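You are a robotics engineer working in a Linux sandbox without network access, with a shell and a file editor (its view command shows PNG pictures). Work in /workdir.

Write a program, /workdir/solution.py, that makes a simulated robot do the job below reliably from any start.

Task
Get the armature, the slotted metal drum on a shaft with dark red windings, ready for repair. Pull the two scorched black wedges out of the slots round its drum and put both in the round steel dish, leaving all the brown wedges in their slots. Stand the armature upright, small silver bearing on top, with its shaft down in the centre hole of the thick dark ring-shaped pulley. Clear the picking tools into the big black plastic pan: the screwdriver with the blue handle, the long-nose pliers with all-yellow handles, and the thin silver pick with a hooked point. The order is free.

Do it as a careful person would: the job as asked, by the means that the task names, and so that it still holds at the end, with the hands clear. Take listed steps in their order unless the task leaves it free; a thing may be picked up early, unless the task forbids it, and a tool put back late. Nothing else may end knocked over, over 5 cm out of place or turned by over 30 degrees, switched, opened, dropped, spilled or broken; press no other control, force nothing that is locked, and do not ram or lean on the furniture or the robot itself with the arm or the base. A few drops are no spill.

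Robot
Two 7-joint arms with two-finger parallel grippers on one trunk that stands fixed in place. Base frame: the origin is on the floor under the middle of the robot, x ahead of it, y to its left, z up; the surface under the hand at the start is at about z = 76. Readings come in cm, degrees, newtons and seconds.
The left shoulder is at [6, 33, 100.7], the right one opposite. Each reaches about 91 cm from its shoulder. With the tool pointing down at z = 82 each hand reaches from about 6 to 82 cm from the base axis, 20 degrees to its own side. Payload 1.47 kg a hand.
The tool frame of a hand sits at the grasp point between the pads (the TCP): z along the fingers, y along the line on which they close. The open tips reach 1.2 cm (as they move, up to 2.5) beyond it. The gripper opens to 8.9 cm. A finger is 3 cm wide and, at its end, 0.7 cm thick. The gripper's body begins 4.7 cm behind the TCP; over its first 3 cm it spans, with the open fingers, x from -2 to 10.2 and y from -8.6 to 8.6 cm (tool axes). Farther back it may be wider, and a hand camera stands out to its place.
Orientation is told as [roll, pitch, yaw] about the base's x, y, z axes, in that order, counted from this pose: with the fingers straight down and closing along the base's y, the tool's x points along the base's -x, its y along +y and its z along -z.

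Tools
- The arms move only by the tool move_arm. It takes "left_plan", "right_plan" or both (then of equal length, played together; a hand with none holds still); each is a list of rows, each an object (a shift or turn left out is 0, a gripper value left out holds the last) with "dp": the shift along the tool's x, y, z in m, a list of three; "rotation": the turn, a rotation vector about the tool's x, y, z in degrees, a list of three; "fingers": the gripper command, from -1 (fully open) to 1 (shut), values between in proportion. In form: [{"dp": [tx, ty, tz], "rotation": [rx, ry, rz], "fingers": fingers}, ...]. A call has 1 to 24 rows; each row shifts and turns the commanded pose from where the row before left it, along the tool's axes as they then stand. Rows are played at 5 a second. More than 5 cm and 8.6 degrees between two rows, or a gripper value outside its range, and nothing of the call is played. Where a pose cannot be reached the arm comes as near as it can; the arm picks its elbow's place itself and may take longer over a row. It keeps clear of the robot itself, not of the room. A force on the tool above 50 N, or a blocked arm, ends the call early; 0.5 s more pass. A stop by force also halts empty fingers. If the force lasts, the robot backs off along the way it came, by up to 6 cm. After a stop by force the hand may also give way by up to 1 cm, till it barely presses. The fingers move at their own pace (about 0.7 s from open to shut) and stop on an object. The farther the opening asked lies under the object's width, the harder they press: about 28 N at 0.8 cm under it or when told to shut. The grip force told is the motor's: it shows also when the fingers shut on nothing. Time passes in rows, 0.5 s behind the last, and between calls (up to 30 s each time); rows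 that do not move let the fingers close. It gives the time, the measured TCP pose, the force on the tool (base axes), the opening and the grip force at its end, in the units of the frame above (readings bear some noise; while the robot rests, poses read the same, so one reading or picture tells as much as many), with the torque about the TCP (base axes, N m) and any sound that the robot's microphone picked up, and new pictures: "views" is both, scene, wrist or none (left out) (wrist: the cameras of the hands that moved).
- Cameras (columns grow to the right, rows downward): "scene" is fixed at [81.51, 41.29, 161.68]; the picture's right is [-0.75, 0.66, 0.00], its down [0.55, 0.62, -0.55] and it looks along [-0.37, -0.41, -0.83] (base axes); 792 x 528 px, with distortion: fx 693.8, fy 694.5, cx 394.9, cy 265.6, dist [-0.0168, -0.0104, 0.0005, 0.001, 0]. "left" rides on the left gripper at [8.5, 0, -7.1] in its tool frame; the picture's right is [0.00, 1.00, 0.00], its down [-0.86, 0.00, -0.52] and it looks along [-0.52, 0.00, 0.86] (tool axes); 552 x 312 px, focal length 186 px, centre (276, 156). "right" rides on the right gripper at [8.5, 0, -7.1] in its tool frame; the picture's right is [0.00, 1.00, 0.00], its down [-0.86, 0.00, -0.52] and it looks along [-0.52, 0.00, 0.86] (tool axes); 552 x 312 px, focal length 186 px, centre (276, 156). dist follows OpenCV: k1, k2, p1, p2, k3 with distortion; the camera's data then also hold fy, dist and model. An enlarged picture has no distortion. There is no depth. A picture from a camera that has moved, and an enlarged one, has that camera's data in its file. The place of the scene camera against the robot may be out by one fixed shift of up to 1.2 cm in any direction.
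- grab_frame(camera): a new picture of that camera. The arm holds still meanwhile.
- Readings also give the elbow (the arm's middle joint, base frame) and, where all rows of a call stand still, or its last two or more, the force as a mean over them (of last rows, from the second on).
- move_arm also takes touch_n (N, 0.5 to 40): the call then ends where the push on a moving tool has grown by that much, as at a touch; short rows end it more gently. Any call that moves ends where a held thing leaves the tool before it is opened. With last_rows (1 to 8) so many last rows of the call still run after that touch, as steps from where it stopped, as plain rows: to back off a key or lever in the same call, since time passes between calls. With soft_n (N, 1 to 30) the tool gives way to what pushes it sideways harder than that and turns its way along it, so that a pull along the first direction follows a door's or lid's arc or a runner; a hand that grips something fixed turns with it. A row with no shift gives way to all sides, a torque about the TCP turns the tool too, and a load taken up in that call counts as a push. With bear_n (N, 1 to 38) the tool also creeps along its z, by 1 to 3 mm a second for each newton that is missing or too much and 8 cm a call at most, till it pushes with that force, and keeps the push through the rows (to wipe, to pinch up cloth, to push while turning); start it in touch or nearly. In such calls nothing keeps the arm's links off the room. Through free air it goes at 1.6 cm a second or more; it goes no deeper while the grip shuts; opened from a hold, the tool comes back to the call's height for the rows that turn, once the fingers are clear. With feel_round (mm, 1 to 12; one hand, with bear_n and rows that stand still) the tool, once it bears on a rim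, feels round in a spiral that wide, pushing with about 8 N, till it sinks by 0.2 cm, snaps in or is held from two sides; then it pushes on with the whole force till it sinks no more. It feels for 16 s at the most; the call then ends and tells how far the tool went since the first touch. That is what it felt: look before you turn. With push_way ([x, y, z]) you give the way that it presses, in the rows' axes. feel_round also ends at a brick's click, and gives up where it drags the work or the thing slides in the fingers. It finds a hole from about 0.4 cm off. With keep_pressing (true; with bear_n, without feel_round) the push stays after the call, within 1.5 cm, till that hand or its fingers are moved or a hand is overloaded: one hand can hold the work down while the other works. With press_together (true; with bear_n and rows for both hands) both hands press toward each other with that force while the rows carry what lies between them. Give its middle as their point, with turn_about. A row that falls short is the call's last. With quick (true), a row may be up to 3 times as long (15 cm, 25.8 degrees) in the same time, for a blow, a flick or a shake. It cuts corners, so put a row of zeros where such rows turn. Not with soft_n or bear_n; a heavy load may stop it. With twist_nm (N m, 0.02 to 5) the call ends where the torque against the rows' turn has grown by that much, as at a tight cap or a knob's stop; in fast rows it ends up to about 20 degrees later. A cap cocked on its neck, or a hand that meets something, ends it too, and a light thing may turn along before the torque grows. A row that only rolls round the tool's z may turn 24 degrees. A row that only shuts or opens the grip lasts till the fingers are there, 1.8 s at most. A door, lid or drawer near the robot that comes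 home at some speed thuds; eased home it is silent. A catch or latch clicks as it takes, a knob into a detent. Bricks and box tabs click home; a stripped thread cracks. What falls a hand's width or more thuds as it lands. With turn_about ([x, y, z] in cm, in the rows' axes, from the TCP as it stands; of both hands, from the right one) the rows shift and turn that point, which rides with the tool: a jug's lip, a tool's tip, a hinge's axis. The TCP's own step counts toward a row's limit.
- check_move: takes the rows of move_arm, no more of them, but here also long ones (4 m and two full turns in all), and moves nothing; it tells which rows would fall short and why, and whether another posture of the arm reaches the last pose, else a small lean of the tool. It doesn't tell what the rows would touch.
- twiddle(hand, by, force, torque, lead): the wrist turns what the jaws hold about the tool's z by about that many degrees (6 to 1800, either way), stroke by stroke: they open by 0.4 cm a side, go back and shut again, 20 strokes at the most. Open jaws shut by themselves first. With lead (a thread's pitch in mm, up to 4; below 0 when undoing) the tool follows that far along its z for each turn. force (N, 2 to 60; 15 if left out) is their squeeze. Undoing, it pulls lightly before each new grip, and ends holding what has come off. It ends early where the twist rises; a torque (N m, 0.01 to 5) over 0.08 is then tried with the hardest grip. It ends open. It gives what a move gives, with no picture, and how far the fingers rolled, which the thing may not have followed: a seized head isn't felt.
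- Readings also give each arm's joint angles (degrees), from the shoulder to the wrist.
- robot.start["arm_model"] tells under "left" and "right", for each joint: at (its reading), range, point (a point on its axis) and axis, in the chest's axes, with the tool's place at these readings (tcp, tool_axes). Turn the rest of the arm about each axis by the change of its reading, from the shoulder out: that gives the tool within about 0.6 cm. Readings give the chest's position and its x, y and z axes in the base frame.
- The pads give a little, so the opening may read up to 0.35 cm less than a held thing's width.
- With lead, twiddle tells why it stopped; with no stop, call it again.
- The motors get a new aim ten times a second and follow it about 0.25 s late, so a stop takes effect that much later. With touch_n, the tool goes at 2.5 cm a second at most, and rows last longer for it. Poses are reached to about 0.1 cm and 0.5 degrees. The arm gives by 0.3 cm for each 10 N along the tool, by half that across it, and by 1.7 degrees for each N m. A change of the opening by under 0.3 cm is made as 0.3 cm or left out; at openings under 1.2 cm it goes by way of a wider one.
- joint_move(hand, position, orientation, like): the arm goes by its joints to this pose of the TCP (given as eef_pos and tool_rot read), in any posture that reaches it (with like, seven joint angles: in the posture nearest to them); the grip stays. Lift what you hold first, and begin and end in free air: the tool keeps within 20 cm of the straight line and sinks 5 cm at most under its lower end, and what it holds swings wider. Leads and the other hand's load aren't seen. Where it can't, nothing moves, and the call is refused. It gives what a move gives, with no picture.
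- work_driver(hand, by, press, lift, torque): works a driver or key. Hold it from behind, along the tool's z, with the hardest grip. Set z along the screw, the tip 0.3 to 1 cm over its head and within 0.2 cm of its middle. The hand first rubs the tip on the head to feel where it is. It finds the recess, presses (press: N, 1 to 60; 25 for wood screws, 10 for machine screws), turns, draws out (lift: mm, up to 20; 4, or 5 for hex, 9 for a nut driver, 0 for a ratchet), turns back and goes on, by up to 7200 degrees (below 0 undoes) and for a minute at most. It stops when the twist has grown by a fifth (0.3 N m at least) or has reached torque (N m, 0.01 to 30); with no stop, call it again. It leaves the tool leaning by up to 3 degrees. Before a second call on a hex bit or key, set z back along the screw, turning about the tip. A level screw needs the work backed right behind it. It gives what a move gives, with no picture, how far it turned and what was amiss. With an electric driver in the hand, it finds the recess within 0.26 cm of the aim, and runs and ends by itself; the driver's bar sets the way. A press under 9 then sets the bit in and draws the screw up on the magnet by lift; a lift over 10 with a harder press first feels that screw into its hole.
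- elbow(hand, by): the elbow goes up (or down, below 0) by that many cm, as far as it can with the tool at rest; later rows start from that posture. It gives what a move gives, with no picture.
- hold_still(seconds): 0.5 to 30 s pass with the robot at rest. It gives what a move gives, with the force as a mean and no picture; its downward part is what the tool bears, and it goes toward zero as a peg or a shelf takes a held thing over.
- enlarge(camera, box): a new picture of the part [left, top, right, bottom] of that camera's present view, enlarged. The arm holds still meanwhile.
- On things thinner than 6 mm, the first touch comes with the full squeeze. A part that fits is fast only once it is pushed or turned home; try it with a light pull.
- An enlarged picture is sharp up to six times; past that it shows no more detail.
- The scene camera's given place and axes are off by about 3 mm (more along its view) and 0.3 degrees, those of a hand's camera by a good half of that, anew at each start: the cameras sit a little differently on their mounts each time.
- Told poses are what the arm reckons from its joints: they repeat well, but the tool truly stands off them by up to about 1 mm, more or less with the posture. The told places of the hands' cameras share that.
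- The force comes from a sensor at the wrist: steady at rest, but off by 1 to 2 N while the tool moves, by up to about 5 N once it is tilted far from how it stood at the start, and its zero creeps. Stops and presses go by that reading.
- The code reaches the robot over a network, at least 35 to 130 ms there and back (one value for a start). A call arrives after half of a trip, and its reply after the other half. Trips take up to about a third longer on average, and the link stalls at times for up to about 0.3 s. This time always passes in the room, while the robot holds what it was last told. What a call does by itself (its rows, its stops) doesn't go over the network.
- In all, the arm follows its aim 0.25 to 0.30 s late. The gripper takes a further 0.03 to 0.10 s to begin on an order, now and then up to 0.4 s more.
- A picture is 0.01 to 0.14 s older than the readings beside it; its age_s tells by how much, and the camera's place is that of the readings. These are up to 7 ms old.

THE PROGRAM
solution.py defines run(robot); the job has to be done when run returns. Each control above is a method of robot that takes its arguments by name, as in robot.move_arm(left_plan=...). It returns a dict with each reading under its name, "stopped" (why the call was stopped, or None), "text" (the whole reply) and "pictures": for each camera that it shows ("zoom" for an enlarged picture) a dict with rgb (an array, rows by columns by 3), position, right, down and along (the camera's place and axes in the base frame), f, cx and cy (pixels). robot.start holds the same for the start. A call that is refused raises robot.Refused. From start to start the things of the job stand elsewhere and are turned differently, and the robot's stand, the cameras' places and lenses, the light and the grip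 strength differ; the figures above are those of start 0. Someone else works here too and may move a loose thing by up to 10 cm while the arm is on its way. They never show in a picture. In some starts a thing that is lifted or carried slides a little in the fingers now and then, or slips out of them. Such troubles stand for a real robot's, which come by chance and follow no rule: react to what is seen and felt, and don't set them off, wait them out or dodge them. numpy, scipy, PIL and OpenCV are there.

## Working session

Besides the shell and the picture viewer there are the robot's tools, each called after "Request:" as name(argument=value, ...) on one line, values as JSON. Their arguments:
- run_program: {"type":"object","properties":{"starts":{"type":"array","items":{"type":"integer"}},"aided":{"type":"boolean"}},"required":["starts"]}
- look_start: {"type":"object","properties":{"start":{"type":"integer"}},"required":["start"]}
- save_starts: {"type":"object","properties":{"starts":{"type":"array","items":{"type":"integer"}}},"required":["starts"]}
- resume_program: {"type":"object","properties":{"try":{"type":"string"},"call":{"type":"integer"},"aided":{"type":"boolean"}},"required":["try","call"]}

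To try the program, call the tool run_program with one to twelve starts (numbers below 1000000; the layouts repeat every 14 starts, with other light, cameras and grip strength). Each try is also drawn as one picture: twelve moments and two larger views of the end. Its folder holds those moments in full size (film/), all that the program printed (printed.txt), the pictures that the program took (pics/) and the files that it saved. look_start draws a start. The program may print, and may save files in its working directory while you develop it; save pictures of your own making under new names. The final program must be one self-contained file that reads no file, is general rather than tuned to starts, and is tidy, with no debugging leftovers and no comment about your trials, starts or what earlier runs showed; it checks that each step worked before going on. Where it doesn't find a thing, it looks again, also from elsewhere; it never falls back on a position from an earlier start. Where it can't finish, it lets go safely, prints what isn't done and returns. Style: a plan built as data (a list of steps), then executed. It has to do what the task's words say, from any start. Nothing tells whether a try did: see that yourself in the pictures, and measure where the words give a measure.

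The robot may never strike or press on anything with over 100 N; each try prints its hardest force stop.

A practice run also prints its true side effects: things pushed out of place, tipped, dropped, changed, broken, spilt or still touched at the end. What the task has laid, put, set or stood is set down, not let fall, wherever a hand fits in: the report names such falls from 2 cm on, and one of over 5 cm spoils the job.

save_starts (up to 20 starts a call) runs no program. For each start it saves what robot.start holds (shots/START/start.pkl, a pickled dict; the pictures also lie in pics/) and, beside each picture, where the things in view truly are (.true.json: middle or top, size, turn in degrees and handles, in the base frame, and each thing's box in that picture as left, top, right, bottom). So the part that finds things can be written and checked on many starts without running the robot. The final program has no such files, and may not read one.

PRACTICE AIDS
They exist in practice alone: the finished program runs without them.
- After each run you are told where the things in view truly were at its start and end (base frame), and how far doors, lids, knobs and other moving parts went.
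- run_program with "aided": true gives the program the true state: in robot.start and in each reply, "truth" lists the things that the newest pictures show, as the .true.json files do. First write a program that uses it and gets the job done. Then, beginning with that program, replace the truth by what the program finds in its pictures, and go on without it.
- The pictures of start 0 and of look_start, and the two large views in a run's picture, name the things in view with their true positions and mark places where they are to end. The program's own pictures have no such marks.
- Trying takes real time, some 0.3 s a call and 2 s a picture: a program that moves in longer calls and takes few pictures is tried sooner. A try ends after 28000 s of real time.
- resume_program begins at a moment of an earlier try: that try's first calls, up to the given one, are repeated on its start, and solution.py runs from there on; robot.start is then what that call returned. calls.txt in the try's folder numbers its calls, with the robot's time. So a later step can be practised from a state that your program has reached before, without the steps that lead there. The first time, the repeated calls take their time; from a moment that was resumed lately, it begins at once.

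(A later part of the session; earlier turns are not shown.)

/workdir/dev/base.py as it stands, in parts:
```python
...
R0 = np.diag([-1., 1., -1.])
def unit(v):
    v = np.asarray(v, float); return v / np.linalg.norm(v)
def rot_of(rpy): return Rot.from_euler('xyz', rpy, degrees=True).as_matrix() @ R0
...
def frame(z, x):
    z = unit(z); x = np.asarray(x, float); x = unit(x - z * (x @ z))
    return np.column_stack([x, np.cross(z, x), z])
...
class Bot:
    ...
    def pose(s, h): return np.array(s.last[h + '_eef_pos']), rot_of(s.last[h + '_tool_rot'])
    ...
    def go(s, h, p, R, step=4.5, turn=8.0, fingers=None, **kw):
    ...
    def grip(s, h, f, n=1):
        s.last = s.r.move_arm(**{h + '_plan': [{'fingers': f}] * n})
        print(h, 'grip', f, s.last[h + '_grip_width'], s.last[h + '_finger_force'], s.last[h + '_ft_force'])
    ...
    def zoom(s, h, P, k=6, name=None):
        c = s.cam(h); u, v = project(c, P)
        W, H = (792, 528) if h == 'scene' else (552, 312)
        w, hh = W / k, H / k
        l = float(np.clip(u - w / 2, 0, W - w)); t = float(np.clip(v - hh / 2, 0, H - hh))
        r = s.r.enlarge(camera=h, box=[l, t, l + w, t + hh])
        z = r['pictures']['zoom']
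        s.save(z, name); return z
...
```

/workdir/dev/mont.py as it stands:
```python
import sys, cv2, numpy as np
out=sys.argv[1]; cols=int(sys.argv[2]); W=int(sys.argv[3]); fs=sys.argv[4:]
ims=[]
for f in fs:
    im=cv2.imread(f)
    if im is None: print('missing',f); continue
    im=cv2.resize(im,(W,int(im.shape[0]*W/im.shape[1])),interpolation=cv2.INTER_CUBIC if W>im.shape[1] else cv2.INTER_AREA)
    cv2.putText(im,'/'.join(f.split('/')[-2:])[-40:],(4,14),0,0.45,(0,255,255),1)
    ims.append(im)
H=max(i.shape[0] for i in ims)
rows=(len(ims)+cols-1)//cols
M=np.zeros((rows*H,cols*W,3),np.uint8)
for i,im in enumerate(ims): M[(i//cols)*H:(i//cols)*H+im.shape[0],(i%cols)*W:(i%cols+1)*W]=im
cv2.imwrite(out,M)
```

View /workdir/runs/002_start0/film.png

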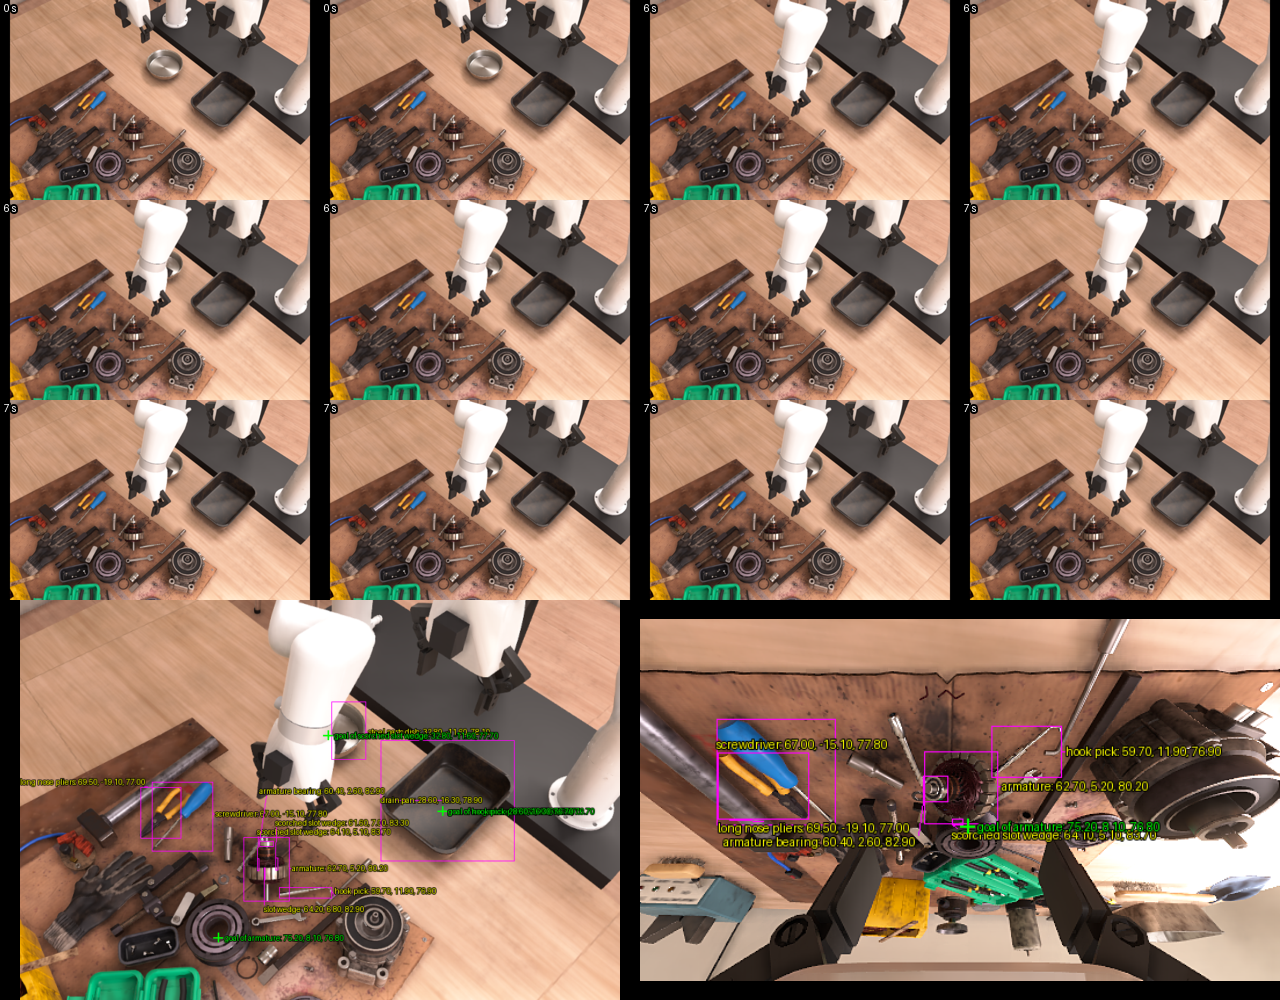

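```bash
cd /workdir; cat dev/base.py dev/kin.py > solution.py; cat >> solution.py <<'EOF'
def run(robot):
    b = Bot(robot)
    h='right'
    b.go(h, [45, -25, 90], R0)
    for f in (-1, -0.8, -0.5, 0, 0.3, 0.6, 0.8, 0.9, 1):
        b.go(h, [43, -25, 79.5], R0, fingers=f)
        b.grip(h, f, 3)
        b.go(h, [43, -25, 76.5], R0, step=0.15, touch_n=2)
        print('   fingers', f, 'w', b.last[h+'_grip_width'], 'z', b.last[h+'_eef_pos'][2] - 76, b.last[h+'_ft_force'])
    print(b.last['text'])
    b.go(h, [43, -25, 79.5], R0)
    b.go(h, [45, -22, 90], R0)
    b.zoom('scene', [45, -22, 92], 5, 'z_s_closed')
    b.zoom(h, [45, -22, 89], 3, 'z_h_closed')
    b.grip(h, 0.5, 3)
    b.zoom(h, [45, -22, 89], 3, 'z_h_half')
    b.go(h, [45, -22, 90], rot_of([0,0,45]))
    b.zoom('scene', [45, -22, 92], 5, 'z_s_half')
    b.go(h, [45, -22, 90], rot_of([0,0,-45]))
    b.zoom('scene', [45, -22, 92], 5, 'z_s_half2')
    b.go(h, [45, -22, 90], rot_of([0,-60,45]))
    b.zoom('scene', [45, -22, 92], 3, 'z_s_half3')
EOF
```

```text
(no output)
```

Request:
run_program(starts=[0], aided=true)

```text
start 0: the program ran to its end; ended at 64 s after 40 calls; force stops 0; side effects: none; picture: runs/003_start0/film.png
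truly, at the start (base frame, cm): scorched slot wedge middle [64.1, 5.1, 83.7], turned -132.0 degrees; steel parts dish middle [32.8, -11.6, 78.1], turned 37.0 degrees; scorched slot wedge middle [61.6, 7.0, 83.3], turned -132.0 degrees; armature middle [62.7, 5.2, 80.2], turned -132.0 degrees; pulley bore top [75.2, 8.1, 76.8], turned -90.0 degrees; screwdriver middle [67.0, -15.1, 77.8], turned 17.0 degrees; drain pan middle [28.6, 16.3, 78.9], turned -176.0 degrees; long nose pliers middle [69.5, -19.1, 77.0], turned 14.0 degrees; hook pick middle [59.7, 11.9, 76.9], turned -32.0 degrees; armature bearing middle [60.4, 2.6, 82.9], turned to -0.0 degrees (shut 0.0, open 360.0); wire scrap middle [54.5, 3.4, 76.6], turned -82.0 degrees; extension bar middle [61.4, -0.6, 77.0], turned -164.0 degrees; deep socket middle [64.2, -4.5, 77.3], turned -129.0 degrees; slot wedge middle [64.2, 6.8, 82.9], turned -132.0 degrees; compressor shaft middle [57.6, 25.4, 87.8], turned to -0.0 degrees (shut 0.0, open 360.0); long nose pliers handle middle [68.2, -17.8, 77.0], turned to 0.0 degrees (shut 0.0, open 32.0)
truly, at the end (base frame, cm): scorched slot wedge middle [64.1, 5.1, 83.7], turned -132.0 degrees; steel parts dish middle [32.8, -11.6, 78.1], turned 37.0 degrees; scorched slot wedge middle [61.6, 7.0, 83.3], turned -132.0 degrees; armature middle [62.7, 5.2, 80.2], turned -132.0 degrees; pulley bore top [75.2, 8.1, 76.8], turned -90.0 degrees; screwdriver middle [67.0, -15.1, 77.8], turned 17.0 degrees; drain pan middle [28.6, 16.3, 78.9], turned -176.0 degrees; long nose pliers middle [69.5, -19.1, 77.0], turned 14.0 degrees; hook pick middle [59.7, 11.9, 76.9], turned -32.0 degrees; long nose pliers handle middle [68.2, -17.8, 77.0], turned to 0.0 degrees (shut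 0.0, open 32.0); deep socket middle [64.2, -4.5, 77.3], turned -129.0 degrees; extension bar middle [61.4, -0.6, 77.0], turned -164.0 degrees; armature bearing middle [60.4, 2.6, 82.9], turned to -0.0 degrees (shut 0.0, open 360.0); wire scrap middle [54.5, 3.4, 76.6], turned -82.0 degrees; club hammer middle [66.9, -24.4, 78.0], turned 6.0 degrees; puller tip middle [70.3, -3.5, 77.4], slid to -0.0 (shut -5.0, open 2.0)
truly, parts that move: armature bearing turns from 0 (shut) to 360 (open) degrees: -0 at the start, -0 to -0 on the way, -0 at the end; compressor shaft turns from 0 (shut) to 360 (open) degrees: -0 at the start, -0 to -0 on the way, -0 at the end; long nose pliers handle turns from 0 (shut) to 32 (open) degrees: 0 at the start, 0 to 0 on the way, 0 at the end; puller tip slides from -50 (shut) to 20 (open) mm: -0 at the start, -0 to -0 on the way, -0 at the end
-0.2]
STOP stopped in row 9 (right hand): the force on the tool changed by as much as was asked; the commanded pose now lies on the row's line, as far along as the tool got
right goal [ 43.  -25.   76.5] err [0.03 0.01 2.02] 0.24 F [0.1, 0.1, -0.4] w 0.52 J [47.1, 4.6, -34.1, 147.6, 5.2, 28.8, -171.4]
   fingers 0.9 w 0.52 z 2.519999999999996 [0.1, 0.1, -0.4]
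right goal [ 43.  -25.   79.5] err [ 0.    0.01 -0.06] 0.24 F [-0.2, 0.2, -0.6] w 0.0 J [47.1, 2.6, -34.5, 147.5, 2.7, 30.5, -169.6]
right grip 1 0.0 20.7 [0.0, 0.1, -0.5]
STOP stopped in row 9 (right hand): the force on the tool changed by as much as was asked; the commanded pose now lies on the row's line, as far along as the tool got
right goal [ 43.  -25.   76.5] err [ 0.03 -0.02  1.97] 0.37 F [-0.4, -0.3, 0.0] w 0.0 J [46.7, 4.7, -33.8, 147.6, 5.2, 28.8, -171.9]
   fingers 1 w 0.0 z 2.469999999999999 [-0.4, -0.3, 0.0]
time_s: 51.3
left_eef_pos: [35.9, 15.47, 113.39]
left_tool_rot: [-0.1, 0.0, -0.1]
left_ft_force: [-0.5, -0.2, -0.1]
left_moment: [0.03, -0.05, -0.01]
left_grip_width: 8.88
left_finger_force: 0.0
left_joint angles: [62.0, -26.7, -22.8, 112.5, -10.0, 92.2, -139.1]
left_elbow: [3.7, 41.68, 129.09]
right_eef_pos: [43.03, -25.02, 78.47]
right_tool_rot: [-0.1, 0.2, 0.3]
right_ft_force: [-0.4, -0.3, 0.0]
right_moment: [0.05, -0.05, 0.0]
right_grip_width: 0.0
right_finger_force: 21.4
right_joint angles: [46.7, 4.7, -33.8, 147.6, 5.2, 28.8, -171.9]
right_elbow: [12.8, -30.09, 129.5]
right joints allow a turn about the tool's z of: [360.0, 0.0]
chest position: [-0.01, -0.01, 100.7]
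chest axes: [[1.0, 0.0, 0.0], [0.0, 1.0, 0.0], [0.0, 0.0, 1.0]]
stopped in row 9 (right hand): the force on the tool changed by as much as was asked; the commanded pose now lies on the row's line, as far along as the tool got
right goal [ 43.  -25.   79.5] err [-0.04  0.04  0.01] 0.41 F [-0.2, 0.2, -0.7] w 0.0 J [46.8, 2.2, -34.3, 147.9, 2.9, 30.0, -169.8]
right goal [ 45. -22.  90.] err [-0.08  0.   -0.06] 0.28 F [0.3, 0.0, -0.4] w 0.0 J [47.1, -8.6, -30.7, 136.9, -5.8, 50.4, -159.8]
right grip 0.5 2.2 0.0 [0.0, -0.4, -0.4]
right goal [ 45. -22.  90.] err [0.11 0.05 0.  ] 0.41 F [-0.2, 0.1, -0.3] w 2.2 J [101.0, -40.6, -77.1, 133.1, -43.6, 65.7, -175.7]
right goal [ 45. -22.  90.] err [-0.02 -0.08  0.03] 0.58 F [-0.2, -0.4, -0.5] w 2.2 J [88.7, -21.8, -69.7, 135.5, -25.7, 55.3, -98.8]
right goal [ 45. -22.  90.] err [0.   0.08 0.04] 0.28 F [0.3, 0.2, -0.4] w 2.2 J [79.9, -58.0, -96.4, 149.3, -146.5, -1.0, -111.7]
```

```bash
cd /workdir; D=runs/003_start0; grep "   fingers" $D/printed.txt; grep "right grip" $D/printed.txt | cut -c1-40; python3 dev/mont.py pics/a.png 3 528 $D/z_s_closed.png $D/z_h_closed.png $D/z_h_half.png $D/z_s_half.png $D/z_s_half2.png $D/z_s_half3.png
```

```text
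   fingers -1 w 8.88 z 1.25 [0.1, 0.1, 0.5]
   fingers -0.8 w 8.03 z 1.5799999999999983 [0.1, 0.3, 0.1]
   fingers -0.5 w 6.64 z 1.980000000000004 [0.1, -0.4, 0.0]
   fingers 0 w 4.45 z 2.4000000000000057 [-0.5, -0.2, -0.1]
   fingers 0.3 w 3.12 z 2.5 [-0.2, 0.1, -0.1]
   fingers 0.6 w 1.72 z 2.549999999999997 [-0.1, 0.2, 0.0]
   fingers 0.8 w 0.88 z 2.510000000000005 [-0.4, -0.2, 0.3]
   fingers 0.9 w 0.52 z 2.519999999999996 [0.1, 0.1, -0.4]
   fingers 1 w 0.0 z 2.469999999999999 [-0.4, -0.3, 0.0]
right grip -1 8.88 0.1 [0.1, 0.2, -0.2]
right grip -0.8 8.03 0.0 [-0.1, 0.0, -0.
right grip -0.5 6.64 0.1 [-0.2, 0.0, -0.
right grip 0 4.45 0.0 [0.0, -0.1, -0.2]
right grip 0.3 3.12 0.1 [-0.3, -0.3, -0.
right grip 0.6 1.72 0.1 [-0.3, 0.0, -0.5
right grip 0.8 0.88 0.0 [0.0, 0.2, -0.3]
right grip 0.9 0.52 0.1 [-0.3, 0.0, -0.2
right grip 1 0.0 20.7 [0.0, 0.1, -0.5]
right grip 0.5 2.2 0.0 [0.0, -0.4, -0.4]
```

View /workdir/pics/a.png

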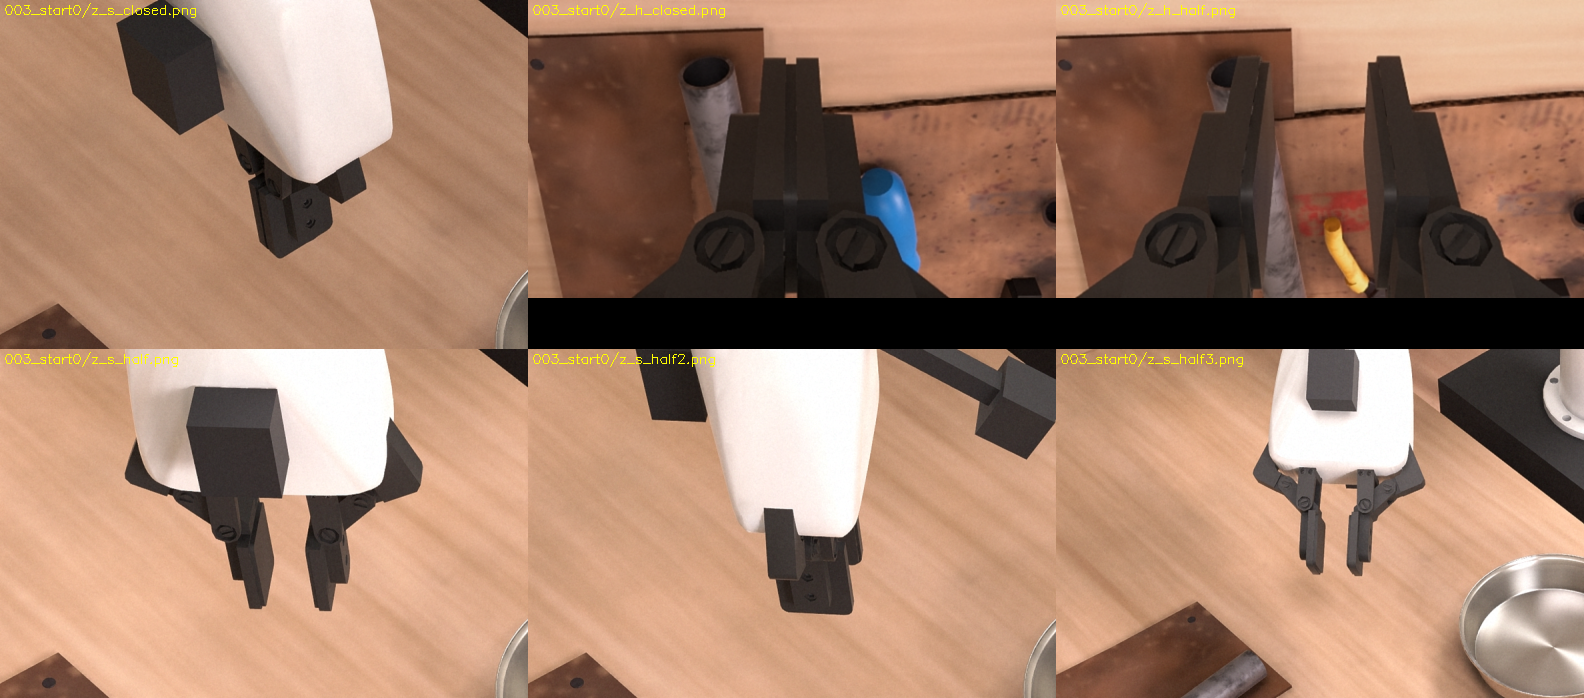

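```bash
cd /workdir; cat >> dev/base.py <<'EOF'
def fcmd(w): return float(np.clip(1 - 2 * w / 8.88, -1, 1))
def truth(r, name):
    return [t for t in r.get('truth', []) if t['name'] == name]
EOF
cat dev/base.py dev/kin.py > solution.py; cat >> solution.py <<'EOF'
def run(robot):
    b = Bot(robot)
    h='right'
    print(type(robot.start['truth']), str(robot.start['truth'])[:300])
    C = np.array([62.7, 5.2, 80.2]); a = unit([-0.54, -0.59, 0.6])
    W = np.array([64.1, 5.13, 83.7]); e = unit(W - C - a * ((W - C) @ a))
    n = unit(a + e)
    R = frame(-n, a)
    tip = W + 0.3 * a
    b.go(h, tip + n * 10, R, fingers=fcmd(1.6))
    b.go(h, tip + n * 4.5, R)
    b.zoom(h, W, 4, 'z1')
    b.go(h, tip + n * 1.0, R, step=0.15, touch_n=1.5)
    p, _ = b.pose(h); t = p - 2.5 * n
    print('tip r,s', (t - C) @ e, (t - C) @ a)
    b.zoom('scene', W, 6, 'z2'); b.zoom(h, W, 4, 'z3')
    b.go(h, p + 0.12 * n, R)
    b.grip(h, 1, 1); b.grip(h, 1, 2)
    b.zoom('scene', W, 6, 'z4')
    p, _ = b.pose(h)
    for k in range(1, 8):
        b.go(h, p + a * 0.15 * k, R)
    b.zoom('scene', W, 6, 'z5')
    b.go(h, p + a * 2 + e, R)
    b.zoom(h, b.pose(h)[0] - 2.5 * n, 4, 'z6')
    r = robot.grab_frame(camera='scene')
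    print(truth(r, 'armature'), truth(r, 'scorched slot wedge'))
EOF
```

```text
(no output)
```

Request:
run_program(starts=[0], aided=true)

```text
start 0: the program ran to its end; ended at 21 s after 21 calls; force stops 0; side effects: wedge is still touched; picture: runs/004_start0/film.png
truly, at the start (base frame, cm): scorched slot wedge middle [64.1, 5.1, 83.7], turned -132.0 degrees; steel parts dish middle [32.8, -11.6, 78.1], turned 37.0 degrees; scorched slot wedge middle [61.6, 7.0, 83.3], turned -132.0 degrees; armature middle [62.7, 5.2, 80.2], turned -132.0 degrees; pulley bore top [75.2, 8.1, 76.8], turned -90.0 degrees; screwdriver middle [67.0, -15.1, 77.8], turned 17.0 degrees; drain pan middle [28.6, 16.3, 78.9], turned -176.0 degrees; long nose pliers middle [69.5, -19.1, 77.0], turned 14.0 degrees; hook pick middle [59.7, 11.9, 76.9], turned -32.0 degrees; armature bearing middle [60.4, 2.6, 82.9], turned to -0.0 degrees (shut 0.0, open 360.0); wire scrap middle [54.5, 3.4, 76.6], turned -82.0 degrees; extension bar middle [61.4, -0.6, 77.0], turned -164.0 degrees; deep socket middle [64.2, -4.5, 77.3], turned -129.0 degrees; slot wedge middle [64.2, 6.8, 82.9], turned -132.0 degrees; compressor shaft middle [57.6, 25.4, 87.8], turned to -0.0 degrees (shut 0.0, open 360.0); long nose pliers handle middle [68.2, -17.8, 77.0], turned to 0.0 degrees (shut 0.0, open 32.0)
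truly, at the end (base frame, cm): scorched slot wedge middle [63.5, 4.3, 85.7], turned -132.0 degrees; steel parts dish middle [32.8, -11.6, 78.1], turned 37.0 degrees; scorched slot wedge middle [62.2, 7.0, 83.3], turned -131.0 degrees; armature middle [63.4, 5.2, 80.2], turned -131.0 degrees; pulley bore top [75.2, 8.1, 76.8], turned -90.0 degrees; screwdriver middle [67.0, -15.1, 77.8], turned 17.0 degrees; drain pan middle [28.6, 16.3, 78.9], turned -176.0 degrees; long nose pliers middle [69.5, -19.1, 77.0], turned 14.0 degrees; hook pick middle [59.7, 11.9, 76.9], turned -32.0 degrees; armature bearing middle [61.0, 2.5, 82.9], turned to 0.1 degrees (shut 0.0, open 360.0); slot wedge middle [64.8, 6.8, 82.9], turned -131.0 degrees; slot wedge middle [66.1, 5.2, 82.4], turned -131.0 degrees; slot wedge middle [63.9, 7.5, 82.8], turned -131.0 degrees; slot wedge middle [66.4, 4.4, 81.8], turned -131.0 degrees; slot wedge middle [66.3, 3.6, 81.0], turned -131.0 degrees; slot wedge middle [62.2, 8.0, 81.8], turned -131.0 degrees
truly, parts that move: armature bearing turns from 0 (shut) to 360 (open) degrees: -0 at the start, -0 to 0.1 on the way, 0.1 at the end; compressor shaft turns from 0 (shut) to 360 (open) degrees: -0 at the start, -0 to -0 on the way, -0 at the end; long nose pliers handle turns from 0 (shut) to 32 (open) degrees: 0 at the start, 0 to 0 on the way, 0 at the end; puller tip slides from -50 (shut) to 20 (open) mm: -0 at the start, -0 to -0 on the way, -0 at the end
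_top_z': [82.9, 84.4]}, {'name': 'steel parts dish', 'centre': [32.8, -11.6, 78.1], 'size': [15.0, 14.6, 4.2], 'yaw': 37.0, 'tilt': 0, 'foot_top_z': [76.0, 80.2]}, {'name': 'scorche
right goal [64.45  2.29 93.5 ] err [ 0.05 -0.07 -0.03] 0.06 F [0.5, 0.0, -0.3] w 1.56 J [-1.5, 52.8, 51.8, 62.8, -25.4, 72.6, -175.4]
right goal [64.17  3.75 88.21] err [-0.02  0.09  0.01] 0.06 F [0.2, 0.3, -0.3] w 1.56 J [-0.4, 55.8, 50.0, 66.6, -27.0, 66.0, -174.1]
STOP stopped in row 18 (right hand): the force on the tool changed by as much as was asked; the commanded pose now lies on the row's line, as far along as the tool got
right goal [63.99  4.69 84.84] err [ 0.06 -0.24  1.07] 0.08 F [0.2, -0.3, 0.3] w 1.56 J [0.4, 57.6, 49.0, 67.3, -27.8, 63.5, -173.7]
tip r,s 3.2449926446003614 1.3722040780182518
right goal [64.06  4.42 86.03] err [-0.04  0.03  0.01] 0.08 F [0.0, 0.0, -0.4] w 1.56 J [0.3, 57.4, 49.1, 67.5, -27.8, 63.5, -173.7]
right grip 1 0.16 24.2 [0.5, 0.3, 0.0]
right grip 1 0.16 23.5 [0.2, 0.1, 0.1]
right goal [63.93  4.37 86.08] err [ 0.01  0.01 -0.04] 0.08 F [0.3, 0.5, -0.1] w 0.16 J [0.1, 57.2, 49.1, 67.9, -27.8, 63.4, -173.6]
right goal [63.85  4.28 86.17] err [-0.01 -0.1   0.04] 0.06 F [-0.4, 0.2, -2.3] w 0.16 J [-0.3, 56.8, 49.3, 68.4, -27.6, 63.4, -173.6]
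right goal [63.77  4.19 86.26] err [0.   0.08 0.04] 0.07 F [-0.3, -0.1, -3.4] w 0.16 J [-0.3, 56.6, 49.3, 68.6, -27.6, 63.4, -173.5]
right goal [63.69  4.11 86.35] err [-0.01 -0.04  0.02] 0.06 F [-0.4, 0.3, -3.9] w 0.16 J [-0.8, 56.3, 49.5, 69.3, -27.5, 63.2, -173.6]
right goal [63.6   4.02 86.44] err [-0.02  0.   -0.03] 0.07 F [-0.3, 0.2, -3.9] w 0.16 J [-1.0, 56.0, 49.6, 69.7, -27.5, 63.1, -173.5]
right goal [63.52  3.93 86.53] err [ 0.05  0.   -0.  ] 0.08 F [0.2, 0.0, -0.5] w 0.16 J [-1.2, 55.8, 49.7, 70.0, -27.4, 63.0, -173.5]
right goal [63.44  3.84 86.62] err [ 0.01 -0.   -0.07] 0.47 F [0.1, -0.1, -0.3] w 0.16 J [-1.6, 55.4, 49.7, 70.8, -27.4, 62.5, -172.9]
right goal [63.54  3.49 87.95] err [-0.08  0.02  0.06] 0.08 F [0.2, 0.0, -0.5] w 0.16 J [-2.0, 54.4, 50.3, 70.1, -26.8, 64.3, -173.7]
[{'name': 'armature', 'centre': [63.4, 5.2, 80.2], 'size': [7.6, 7.6, 11.0], 'yaw': -131.0, 'tilt': 53, 'foot_top_z': [73.9, 86.5]}] [{'name': 'scorched slot wedge', 'centre': [63.5, 4.3, 85.7], 'size': [0.4, 0.3, 2.0], 'yaw': -132.0, 'tilt': 52, 'foot_top_z': [84.9, 86.5]}, {'name': 'scorched slot wedge', 'centre': [62.2, 7.0, 83.3], 'size': [0.4, 0.4, 2.0], 'yaw': -131.0, 'tilt': 53, 'foot_top_z': [82.5, 84.0]}]
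```

```bash
cd /workdir; D=$(ls -d runs/* | tail -1); cut -c1-130 $D/printed.txt; python3 dev/mont.py pics/a.png 3 528 $D/z[1-6].png
```

```text
<class 'list'> [{'name': 'scorched slot wedge', 'centre': [64.1, 5.1, 83.7], 'size': [0.4, 0.3, 2.0], 'yaw': -132.0, 'tilt': 53, '
right goal [64.45  2.29 93.5 ] err [ 0.05 -0.07 -0.03] 0.06 F [0.5, 0.0, -0.3] w 1.56 J [-1.5, 52.8, 51.8, 62.8, -25.4, 72.6, -175
right goal [64.17  3.75 88.21] err [-0.02  0.09  0.01] 0.06 F [0.2, 0.3, -0.3] w 1.56 J [-0.4, 55.8, 50.0, 66.6, -27.0, 66.0, -174
STOP stopped in row 18 (right hand): the force on the tool changed by as much as was asked; the commanded pose now lies on the row
right goal [63.99  4.69 84.84] err [ 0.06 -0.24  1.07] 0.08 F [0.2, -0.3, 0.3] w 1.56 J [0.4, 57.6, 49.0, 67.3, -27.8, 63.5, -173.
tip r,s 3.2449926446003614 1.3722040780182518
right goal [64.06  4.42 86.03] err [-0.04  0.03  0.01] 0.08 F [0.0, 0.0, -0.4] w 1.56 J [0.3, 57.4, 49.1, 67.5, -27.8, 63.5, -173.
right grip 1 0.16 24.2 [0.5, 0.3, 0.0]
right grip 1 0.16 23.5 [0.2, 0.1, 0.1]
right goal [63.93  4.37 86.08] err [ 0.01  0.01 -0.04] 0.08 F [0.3, 0.5, -0.1] w 0.16 J [0.1, 57.2, 49.1, 67.9, -27.8, 63.4, -173.
right goal [63.85  4.28 86.17] err [-0.01 -0.1   0.04] 0.06 F [-0.4, 0.2, -2.3] w 0.16 J [-0.3, 56.8, 49.3, 68.4, -27.6, 63.4, -17
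right goal [63.77  4.19 86.26] err [0.   0.08 0.04] 0.07 F [-0.3, -0.1, -3.4] w 0.16 J [-0.3, 56.6, 49.3, 68.6, -27.6, 63.4, -173.
right goal [63.69  4.11 86.35] err [-0.01 -0.04  0.02] 0.06 F [-0.4, 0.3, -3.9] w 0.16 J [-0.8, 56.3, 49.5, 69.3, -27.5, 63.2, -17
right goal [63.6   4.02 86.44] err [-0.02  0.   -0.03] 0.07 F [-0.3, 0.2, -3.9] w 0.16 J [-1.0, 56.0, 49.6, 69.7, -27.5, 63.1, -17
right goal [63.52  3.93 86.53] err [ 0.05  0.   -0.  ] 0.08 F [0.2, 0.0, -0.5] w 0.16 J [-1.2, 55.8, 49.7, 70.0, -27.4, 63.0, -173
right goal [63.44  3.84 86.62] err [ 0.01 -0.   -0.07] 0.47 F [0.1, -0.1, -0.3] w 0.16 J [-1.6, 55.4, 49.7, 70.8, -27.4, 62.5, -17
right goal [63.54  3.49 87.95] err [-0.08  0.02  0.06] 0.08 F [0.2, 0.0, -0.5] w 0.16 J [-2.0, 54.4, 50.3, 70.1, -26.8, 64.3, -173
[{'name': 'armature', 'centre': [63.4, 5.2, 80.2], 'size': [7.6, 7.6, 11.0], 'yaw': -131.0, 'tilt': 53, 'foot_top_z': [73.9, 86.5]
```

View /workdir/pics/a.png

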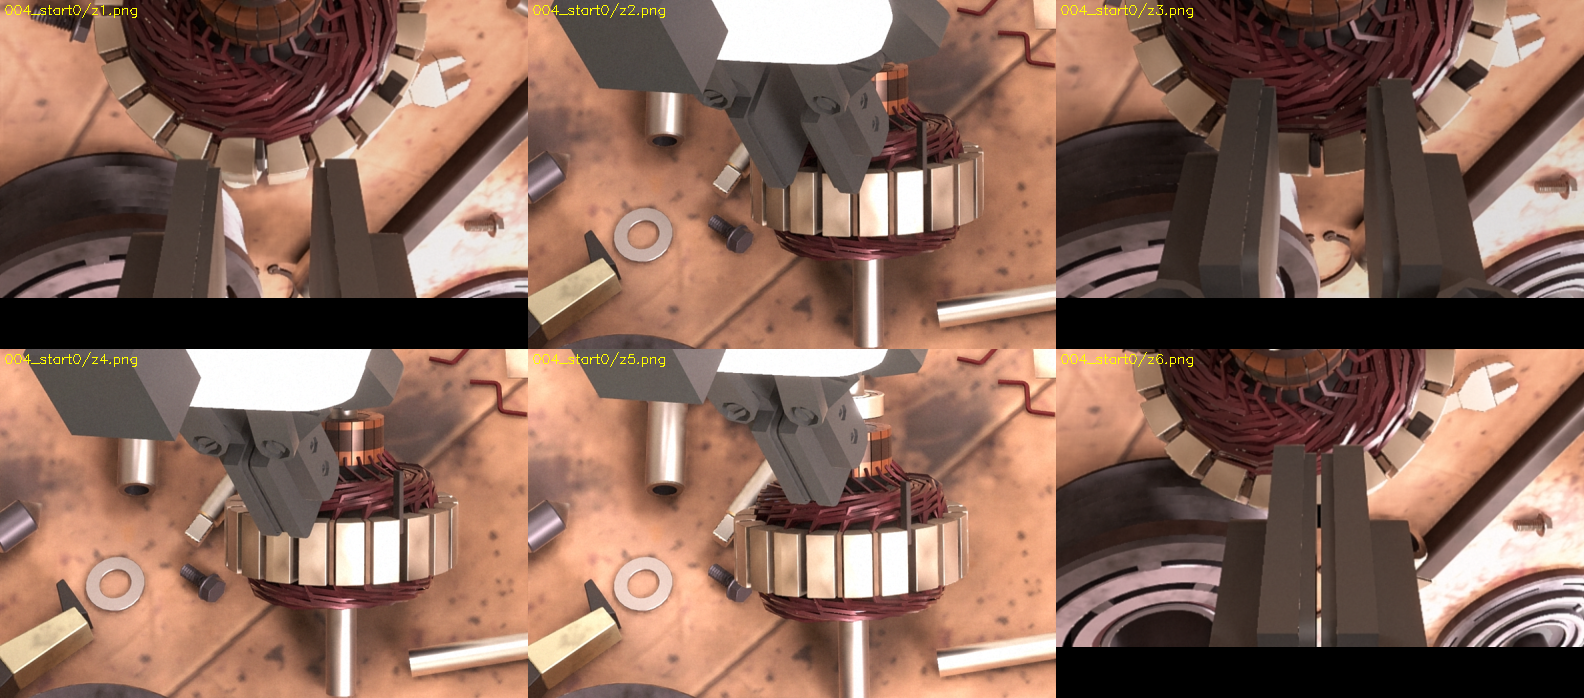

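```bash
cd /workdir
cat > dev/t2.py <<'EOF'
exec(open('dev/base.py').read()); exec(open('dev/kin.py').read())
st=pickle.load(open('shots/0/start.pkl','rb'))
def reach(h,p,z):
    S=np.array([6,33 if h=='left' else -33,100.7]); w=p-24.7*z; d=w-S
    along=d@z; perp=np.linalg.norm(d-along*z)
    return np.hypot(along,perp-7.6)
for P in ([75.2,8.1],[75.2,-1.9],[80.2,3.1],[80.2,13.1]):
  for h in ('left','right'):
    out=[]
    for tilt in (30,45,60,75):
        ok=[]
        for az in range(-120,121,5):
            t,A=np.radians([tilt,az]); z=np.array([np.sin(t)*np.cos(A),np.sin(t)*np.sin(A),-np.cos(t)])
            tip=np.r_[P,88] if h=='left' else np.r_[P,84.2]-3.4*np.array([np.cos(A),np.sin(A),0])
            if reach(h,tip-2.5*z,z)<63.5: ok.append(az)
        out.append((tilt,min(ok),max(ok)) if ok else None)
    print(P,h,out)
EOF
python3 dev/t2.py; D=runs/002_start0; python3 dev/mont.py pics/a.png 2 700 $D/z_scene_tools.png $D/z_r_tools.png
```

```text
[75.2, 8.1] left [(30, -90, 50), (45, -90, 50), (60, -90, 50), (75, -90, 50)]
[75.2, 8.1] right [(30, -15, 80), (45, -25, 85), (60, -25, 90), (75, -25, 90)]
[75.2, -1.9] left [(30, -80, 25), (45, -85, 35), (60, -90, 35), (75, -90, 35)]
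[75.2, -1.9] right [(30, -40, 90), (45, -40, 90), (60, -45, 90), (75, -40, 90)]
[80.2, 3.1] left [(30, -60, 15), (45, -75, 30), (60, -80, 35), (75, -80, 35)]
[80.2, 3.1] right [(30, -10, 65), (45, -25, 75), (60, -25, 80), (75, -25, 80)]
[80.2, 13.1] left [(30, -70, 40), (45, -75, 45), (60, -80, 50), (75, -80, 50)]
[80.2, 13.1] right [None, (45, 0, 65), (60, -10, 70), (75, -10, 75)]
```

View /workdir/pics/a.png

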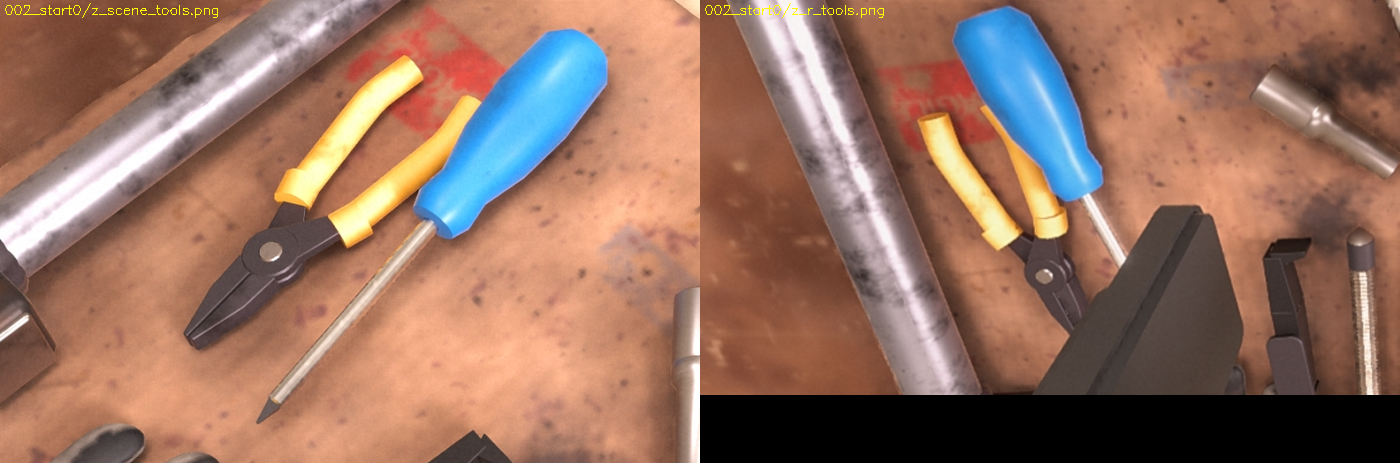

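```bash
cd /workdir; cat >> dev/base.py <<'EOF'
Z = np.array([0, 0, 1.])
def hdir(az): return np.array([np.cos(np.radians(az)), np.sin(np.radians(az)), 0])
def tilted(az, tilt, top):
    t = np.radians(tilt); z = hdir(az) * np.sin(t) - Z * np.cos(t)
    x = hdir(az) * np.cos(t) + Z * np.sin(t)
    return frame(z, x if top else -x)
EOF
cat dev/base.py dev/kin.py > solution.py; cat >> solution.py <<'EOF'
def run(robot):
    b = Bot(robot)
    h='right'
    C = np.array([62.7, 5.2, 80.2]); a = unit([-0.54, -0.59, 0.6])
    Ws = np.array([[64.1, 5.13, 83.7], [61.6, 7.0, 83.3]])
    es = [unit(W - C - a * ((W - C) @ a)) for W in Ws]
    e = unit(es[0] + es[1])
    A = frame(a, e)
    n = unit(a + e)
    R = frame(-n, e)
    tip = C + 3.35 * a - 1.0 * e
    G = tip + 2.5 * n
    b.go(h, [48, -12, 100], rot_of([0, 0, -90]), fingers=fcmd(4.4))
    b.go(h, G + n * 6, R)
    b.zoom(h, C + 2 * a, 3, 'z1')
    b.go(h, G, R, step=0.4, touch_n=3)
    b.grip(h, 1, 1); b.grip(h, 1, 2)
    b.zoom('scene', C + 2 * a, 6, 'z2')
    rel_R = R.T @ A; rel_p = R.T @ (C - G)
    b.go(h, G + 3 * Z, R, step=0.6)
    b.grip(h, 1, 3)
    P = np.array([75.2, 8.1, 0])
    A2 = frame(Z, -hdir(45)); R2 = A2 @ rel_R.T
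    b.go(h, G + 7 * Z, R, step=1.5)
    b.go(h, C + 8.5 * Z - R2 @ rel_p, R2, turn=4)
    b.zoom('scene', C + 8.5 * Z, 5, 'z3')
    r = robot.grab_frame(camera='scene'); print(truth(r, 'armature'))
    b.go(h, P + 88.7 * Z - R2 @ rel_p, R2, step=2)
    b.go(h, P + 84.5 * Z - R2 @ rel_p, R2, step=1)
    b.go(h, P + 81 * Z - R2 @ rel_p, R2, step=0.2, touch_n=4)
    b.grip(h, fcmd(4.4), 3)
    b.go(h, b.pose(h)[0] - R2[:, 2] * 8, R2, step=2)
    b.zoom('scene', P + 83 * Z, 5, 'z4')
    b.zoom(h, P + 83 * Z, 4, 'z5')
    r = robot.grab_frame(camera='scene'); print(truth(r, 'armature'), truth(r, 'scorched slot wedge'))
    C = np.array(truth(r, 'armature')[0]['centre'])
    Ws = [np.array(t['centre']) for t in truth(r, 'scorched slot wedge')]
    RL = tilted(-70, 60, False)
    GL = C + 3.6 * Z - RL[:, 0] * 1.5 - RL[:, 2] * 2.5
    b.go('left', GL - RL[:, 2] * 8 + 6 * Z, RL, fingers=fcmd(4.4))
    b.go('left', GL - RL[:, 2] * 6, RL)
    b.zoom('left', C + 2 * Z, 3, 'z6')
    b.go('left', GL, RL, step=0.4, touch_n=3)
    b.grip('left', 1, 1); b.grip('left', 1, 2)
    b.zoom('scene', P + 85 * Z, 4, 'z7')
    for i, W in enumerate(Ws):
        e = unit((W - C) * [1, 1, 0]); n = unit(e + Z); R = frame(-n, Z)
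        print('wedge az', np.degrees(np.arctan2(-e[1], -e[0])))
        tip = C + 3.55 * e + 1.15 * Z
        b.go(h, tip + n * 8, R, fingers=fcmd(1.4))
        b.go(h, tip + n * 3.2, R, step=1)
        b.go(h, tip + n * 2.0, R, step=0.15, touch_n=1.5)
        p, _ = b.pose(h); t = p - 2.5 * n
        print('tip r,s', (t - C) @ e, (t - C) @ Z, 'reach' in b.last['text'])
        b.go(h, p + 0.12 * n, R)
        b.grip(h, 1, 1); b.grip(h, 1, 2)
        b.zoom('scene', P + 87 * Z, 3, 'z8%d' % i)
        p, _ = b.pose(h)
        for k in range(1, 8):
            b.go(h, p + Z * 0.15 * k, R); print('   L', b.last['left_ft_force'])
        b.go(h, p + 1.3 * Z + 6 * e, R, step=1.5)
        b.zoom(h, b.pose(h)[0] - 2.5 * n, 4, 'z9%d' % i)
        b.go(h, [50, -8, 90], tilted(30, 20, True), step=3)
        b.go(h, [32.8, -11.6, 88], tilted(30, 0, True), step=3)
        b.go(h, [32.8, -11.6, 81], tilted(30, 0, True), step=3)
        b.go(h, [32.8, -11.6, 78], tilted(30, 0, True), step=0.2, touch_n=1.5)
        b.grip(h, fcmd(2), 2)
        b.go(h, [32.8, -11.6, 90], tilted(30, 0, True), step=3)
        b.zoom(h, [32.8, -11.6, 77], 3, 'za%d' % i)
        b.go(h, [55, -8, 95], tilted(30, 30, True))
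    b.grip('left', fcmd(4.4), 3)
    b.go('left', GL - RL[:, 2] * 8, RL)
EOF
```

```text
(no output)
```

Request:
run_program(starts=[0], aided=true)

```text
start 0: the program ran to its end; ended at 187 s after 106 calls; force stops 0; side effects: none; picture: runs/005_start0/film.png
truly, at the start (base frame, cm): scorched slot wedge middle [64.1, 5.1, 83.7], turned -132.0 degrees; steel parts dish middle [32.8, -11.6, 78.1], turned 37.0 degrees; scorched slot wedge middle [61.6, 7.0, 83.3], turned -132.0 degrees; armature middle [62.7, 5.2, 80.2], turned -132.0 degrees; pulley bore top [75.2, 8.1, 76.8], turned -90.0 degrees; screwdriver middle [67.0, -15.1, 77.8], turned 17.0 degrees; drain pan middle [28.6, 16.3, 78.9], turned -176.0 degrees; long nose pliers middle [69.5, -19.1, 77.0], turned 14.0 degrees; hook pick middle [59.7, 11.9, 76.9], turned -32.0 degrees; armature bearing middle [60.4, 2.6, 82.9], turned to -0.0 degrees (shut 0.0, open 360.0); wire scrap middle [54.5, 3.4, 76.6], turned -82.0 degrees; extension bar middle [61.4, -0.6, 77.0], turned -164.0 degrees; deep socket middle [64.2, -4.5, 77.3], turned -129.0 degrees; slot wedge middle [64.2, 6.8, 82.9], turned -132.0 degrees; compressor shaft middle [57.6, 25.4, 87.8], turned to -0.0 degrees (shut 0.0, open 360.0); long nose pliers handle middle [68.2, -17.8, 77.0], turned to 0.0 degrees (shut 0.0, open 32.0)
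truly, at the end (base frame, cm): scorched slot wedge middle [72.7, 7.1, 83.7], turned 45.0 degrees; steel parts dish middle [35.4, -20.9, 78.1], turned 38.0 degrees; armature middle [75.8, 8.6, 82.3], turned 45.0 degrees; pulley bore top [75.2, 8.0, 76.8], turned -90.0 degrees; screwdriver middle [67.0, -15.1, 77.8], turned 17.0 degrees; drain pan middle [28.0, 15.8, 78.9], turned 179.0 degrees; long nose pliers middle [69.5, -19.1, 77.0], turned 14.0 degrees; hook pick middle [59.7, 11.9, 76.9], turned -32.0 degrees; compressor shaft middle [57.6, 25.4, 87.8], turned to -0.0 degrees (shut 0.0, open 360.0); armature bearing middle [75.8, 8.6, 86.7], turned to 0.0 degrees (shut 0.0, open 360.0); compressor middle [58.0, 26.1, 82.0], turned -90.0 degrees; cold chisel middle [62.9, 18.3, 77.0], turned 1.0 degrees; short socket middle [71.5, 16.1, 77.6], turned 5.0 degrees; 8 mm spanner middle [66.1, 12.4, 76.7], turned 147.0 degrees; screw middle [67.9, 22.0, 76.8], turned -60.0 degrees; pulley middle [75.2, 8.0, 78.3], turned -90.0 degrees
truly, parts that move: armature bearing turns from 0 (shut) to 360 (open) degrees: -0 at the start, -0.1 to 0.4 on the way, 0 at the end; compressor shaft turns from 0 (shut) to 360 (open) degrees: -0 at the start, -0 to -0 on the way, -0 at the end; long nose pliers handle turns from 0 (shut) to 32 (open) degrees: 0 at the start, 0 to 0 on the way, 0 at the end; puller tip slides from -50 (shut) to 20 (open) mm: -0 at the start, -0 to -0 on the way, -0 at the end; pulley bearing turns from 0 (shut) to 360 (open) degrees: -2 at the start, -2 to -2 on the way, -2 at the end; puller left jaw turns from -8 (shut) to 30 (open) degrees: -0 at the start, -0 to -0 on the way, -0 at the end
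oal [41.34 -6.29 88.58] err [-0.07  0.08 -0.12] 59.5 F [0.5, 0.6, -0.3] w 0.0 J [52.6, 17.2, -16.8, 108.1, -175.8, -42.1, -174.6]
   L [-0.5, -0.4, -0.5]
right goal [41.34 -6.29 88.73] err [-0.15  0.15 -0.29] 59.46 F [0.3, 0.5, -0.3] w 0.0 J [52.7, 17.2, -16.8, 108.1, -175.9, -42.1, -174.4]
   L [-0.4, -0.3, -0.3]
right goal [41.34 -6.29 88.88] err [-0.19  0.28 -0.46] 58.76 F [0.2, 0.2, -0.2] w 0.0 J [52.6, 16.8, -16.6, 108.5, -175.8, -41.5, -175.0]
   L [-0.4, -0.4, -0.5]
right goal [41.34 -6.29 89.03] err [-0.25  0.34 -0.57] 58.8 F [0.3, 0.3, -0.1] w 0.0 J [52.8, 16.8, -16.6, 108.6, -175.9, -41.5, -174.7]
   L [-0.5, -0.3, -0.2]
right goal [41.34 -6.29 89.18] err [-0.26  0.33 -0.75] 58.51 F [-0.1, 0.2, -0.1] w 0.0 J [52.8, 16.4, -16.5, 109.2, -175.8, -40.8, -174.8]
   L [-0.4, -0.4, -0.4]
right goal [41.34 -6.29 89.33] err [-0.35  0.4  -0.88] 58.51 F [-0.2, 0.3, 0.1] w 0.0 J [52.9, 16.3, -16.5, 109.2, -175.9, -40.8, -174.6]
   L [-0.5, -0.5, -0.2]
right goal [41.34 -6.29 89.48] err [-0.35  0.54 -0.93] 57.81 F [0.2, 0.3, -0.4] w 0.0 J [52.8, 15.9, -16.3, 109.5, -175.8, -40.4, -175.1]
   L [-0.6, -0.5, -0.3]
right goal [ 40.3  -12.2   89.73] err [ 0.59  6.51 -1.18] 57.81 F [0.1, -0.1, -0.2] w 0.0 J [53.0, 15.9, -16.3, 109.6, -175.9, -40.4, -174.9]
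right goal [50. -8. 90.] err [-8.59  2.22 -1.34] 4.44 F [0.0, 0.4, -0.4] w 0.0 J [53.1, 16.0, -16.7, 109.3, -176.4, -40.0, -174.2]
right goal [ 32.8 -11.6  88. ] err [0.55 0.66 0.08] 1.38 F [-0.4, 0.2, -0.5] w 0.0 J [53.2, 11.5, -15.8, 118.0, -176.5, -49.9, -173.9]
right goal [ 32.8 -11.6  81. ] err [0.2  0.53 3.5 ] 0.84 F [-0.2, 0.0, -0.2] w 0.0 J [51.7, 14.7, -15.0, 120.4, -174.4, -44.9, -176.1]
STOP stopped in row 9 (right hand): the force on the tool changed by as much as was asked; the commanded pose now lies on the row's line, as far along as the tool got
right goal [ 32.8 -11.6  78. ] err [-0.05  0.3   0.45] 0.62 F [-0.2, -0.2, 0.4] w 0.0 J [46.3, 21.3, -9.2, 122.6, -174.2, -36.4, -176.4]
right grip 0.5495495495495496 1.96 0.0 [-1.2, 2.2, 2.3]
right goal [ 32.8 -11.6  90. ] err [-0.06  0.16 -1.97] 0.62 F [0.3, 0.2, -0.6] w 2.0 J [50.8, 10.8, -13.6, 119.0, -176.6, -50.5, -174.2]
right goal [55. -8. 95.] err [-21.4   -3.13  -6.69] 28.82 F [0.6, 0.4, 0.0] w 2.0 J [52.1, 11.3, -15.4, 117.7, -176.4, -50.3, -174.2]
left grip 0.009009009009009028 4.45 0.2 [-0.4, -0.3, -0.3]
left goal [72.95 16.44 92.45] err [-8.26 -0.47  6.95] 24.66 F [-0.3, -0.3, -0.5] w 4.45 J [123.8, -102.8, -66.7, 111.1, -89.3, 69.5, -175.2]
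```

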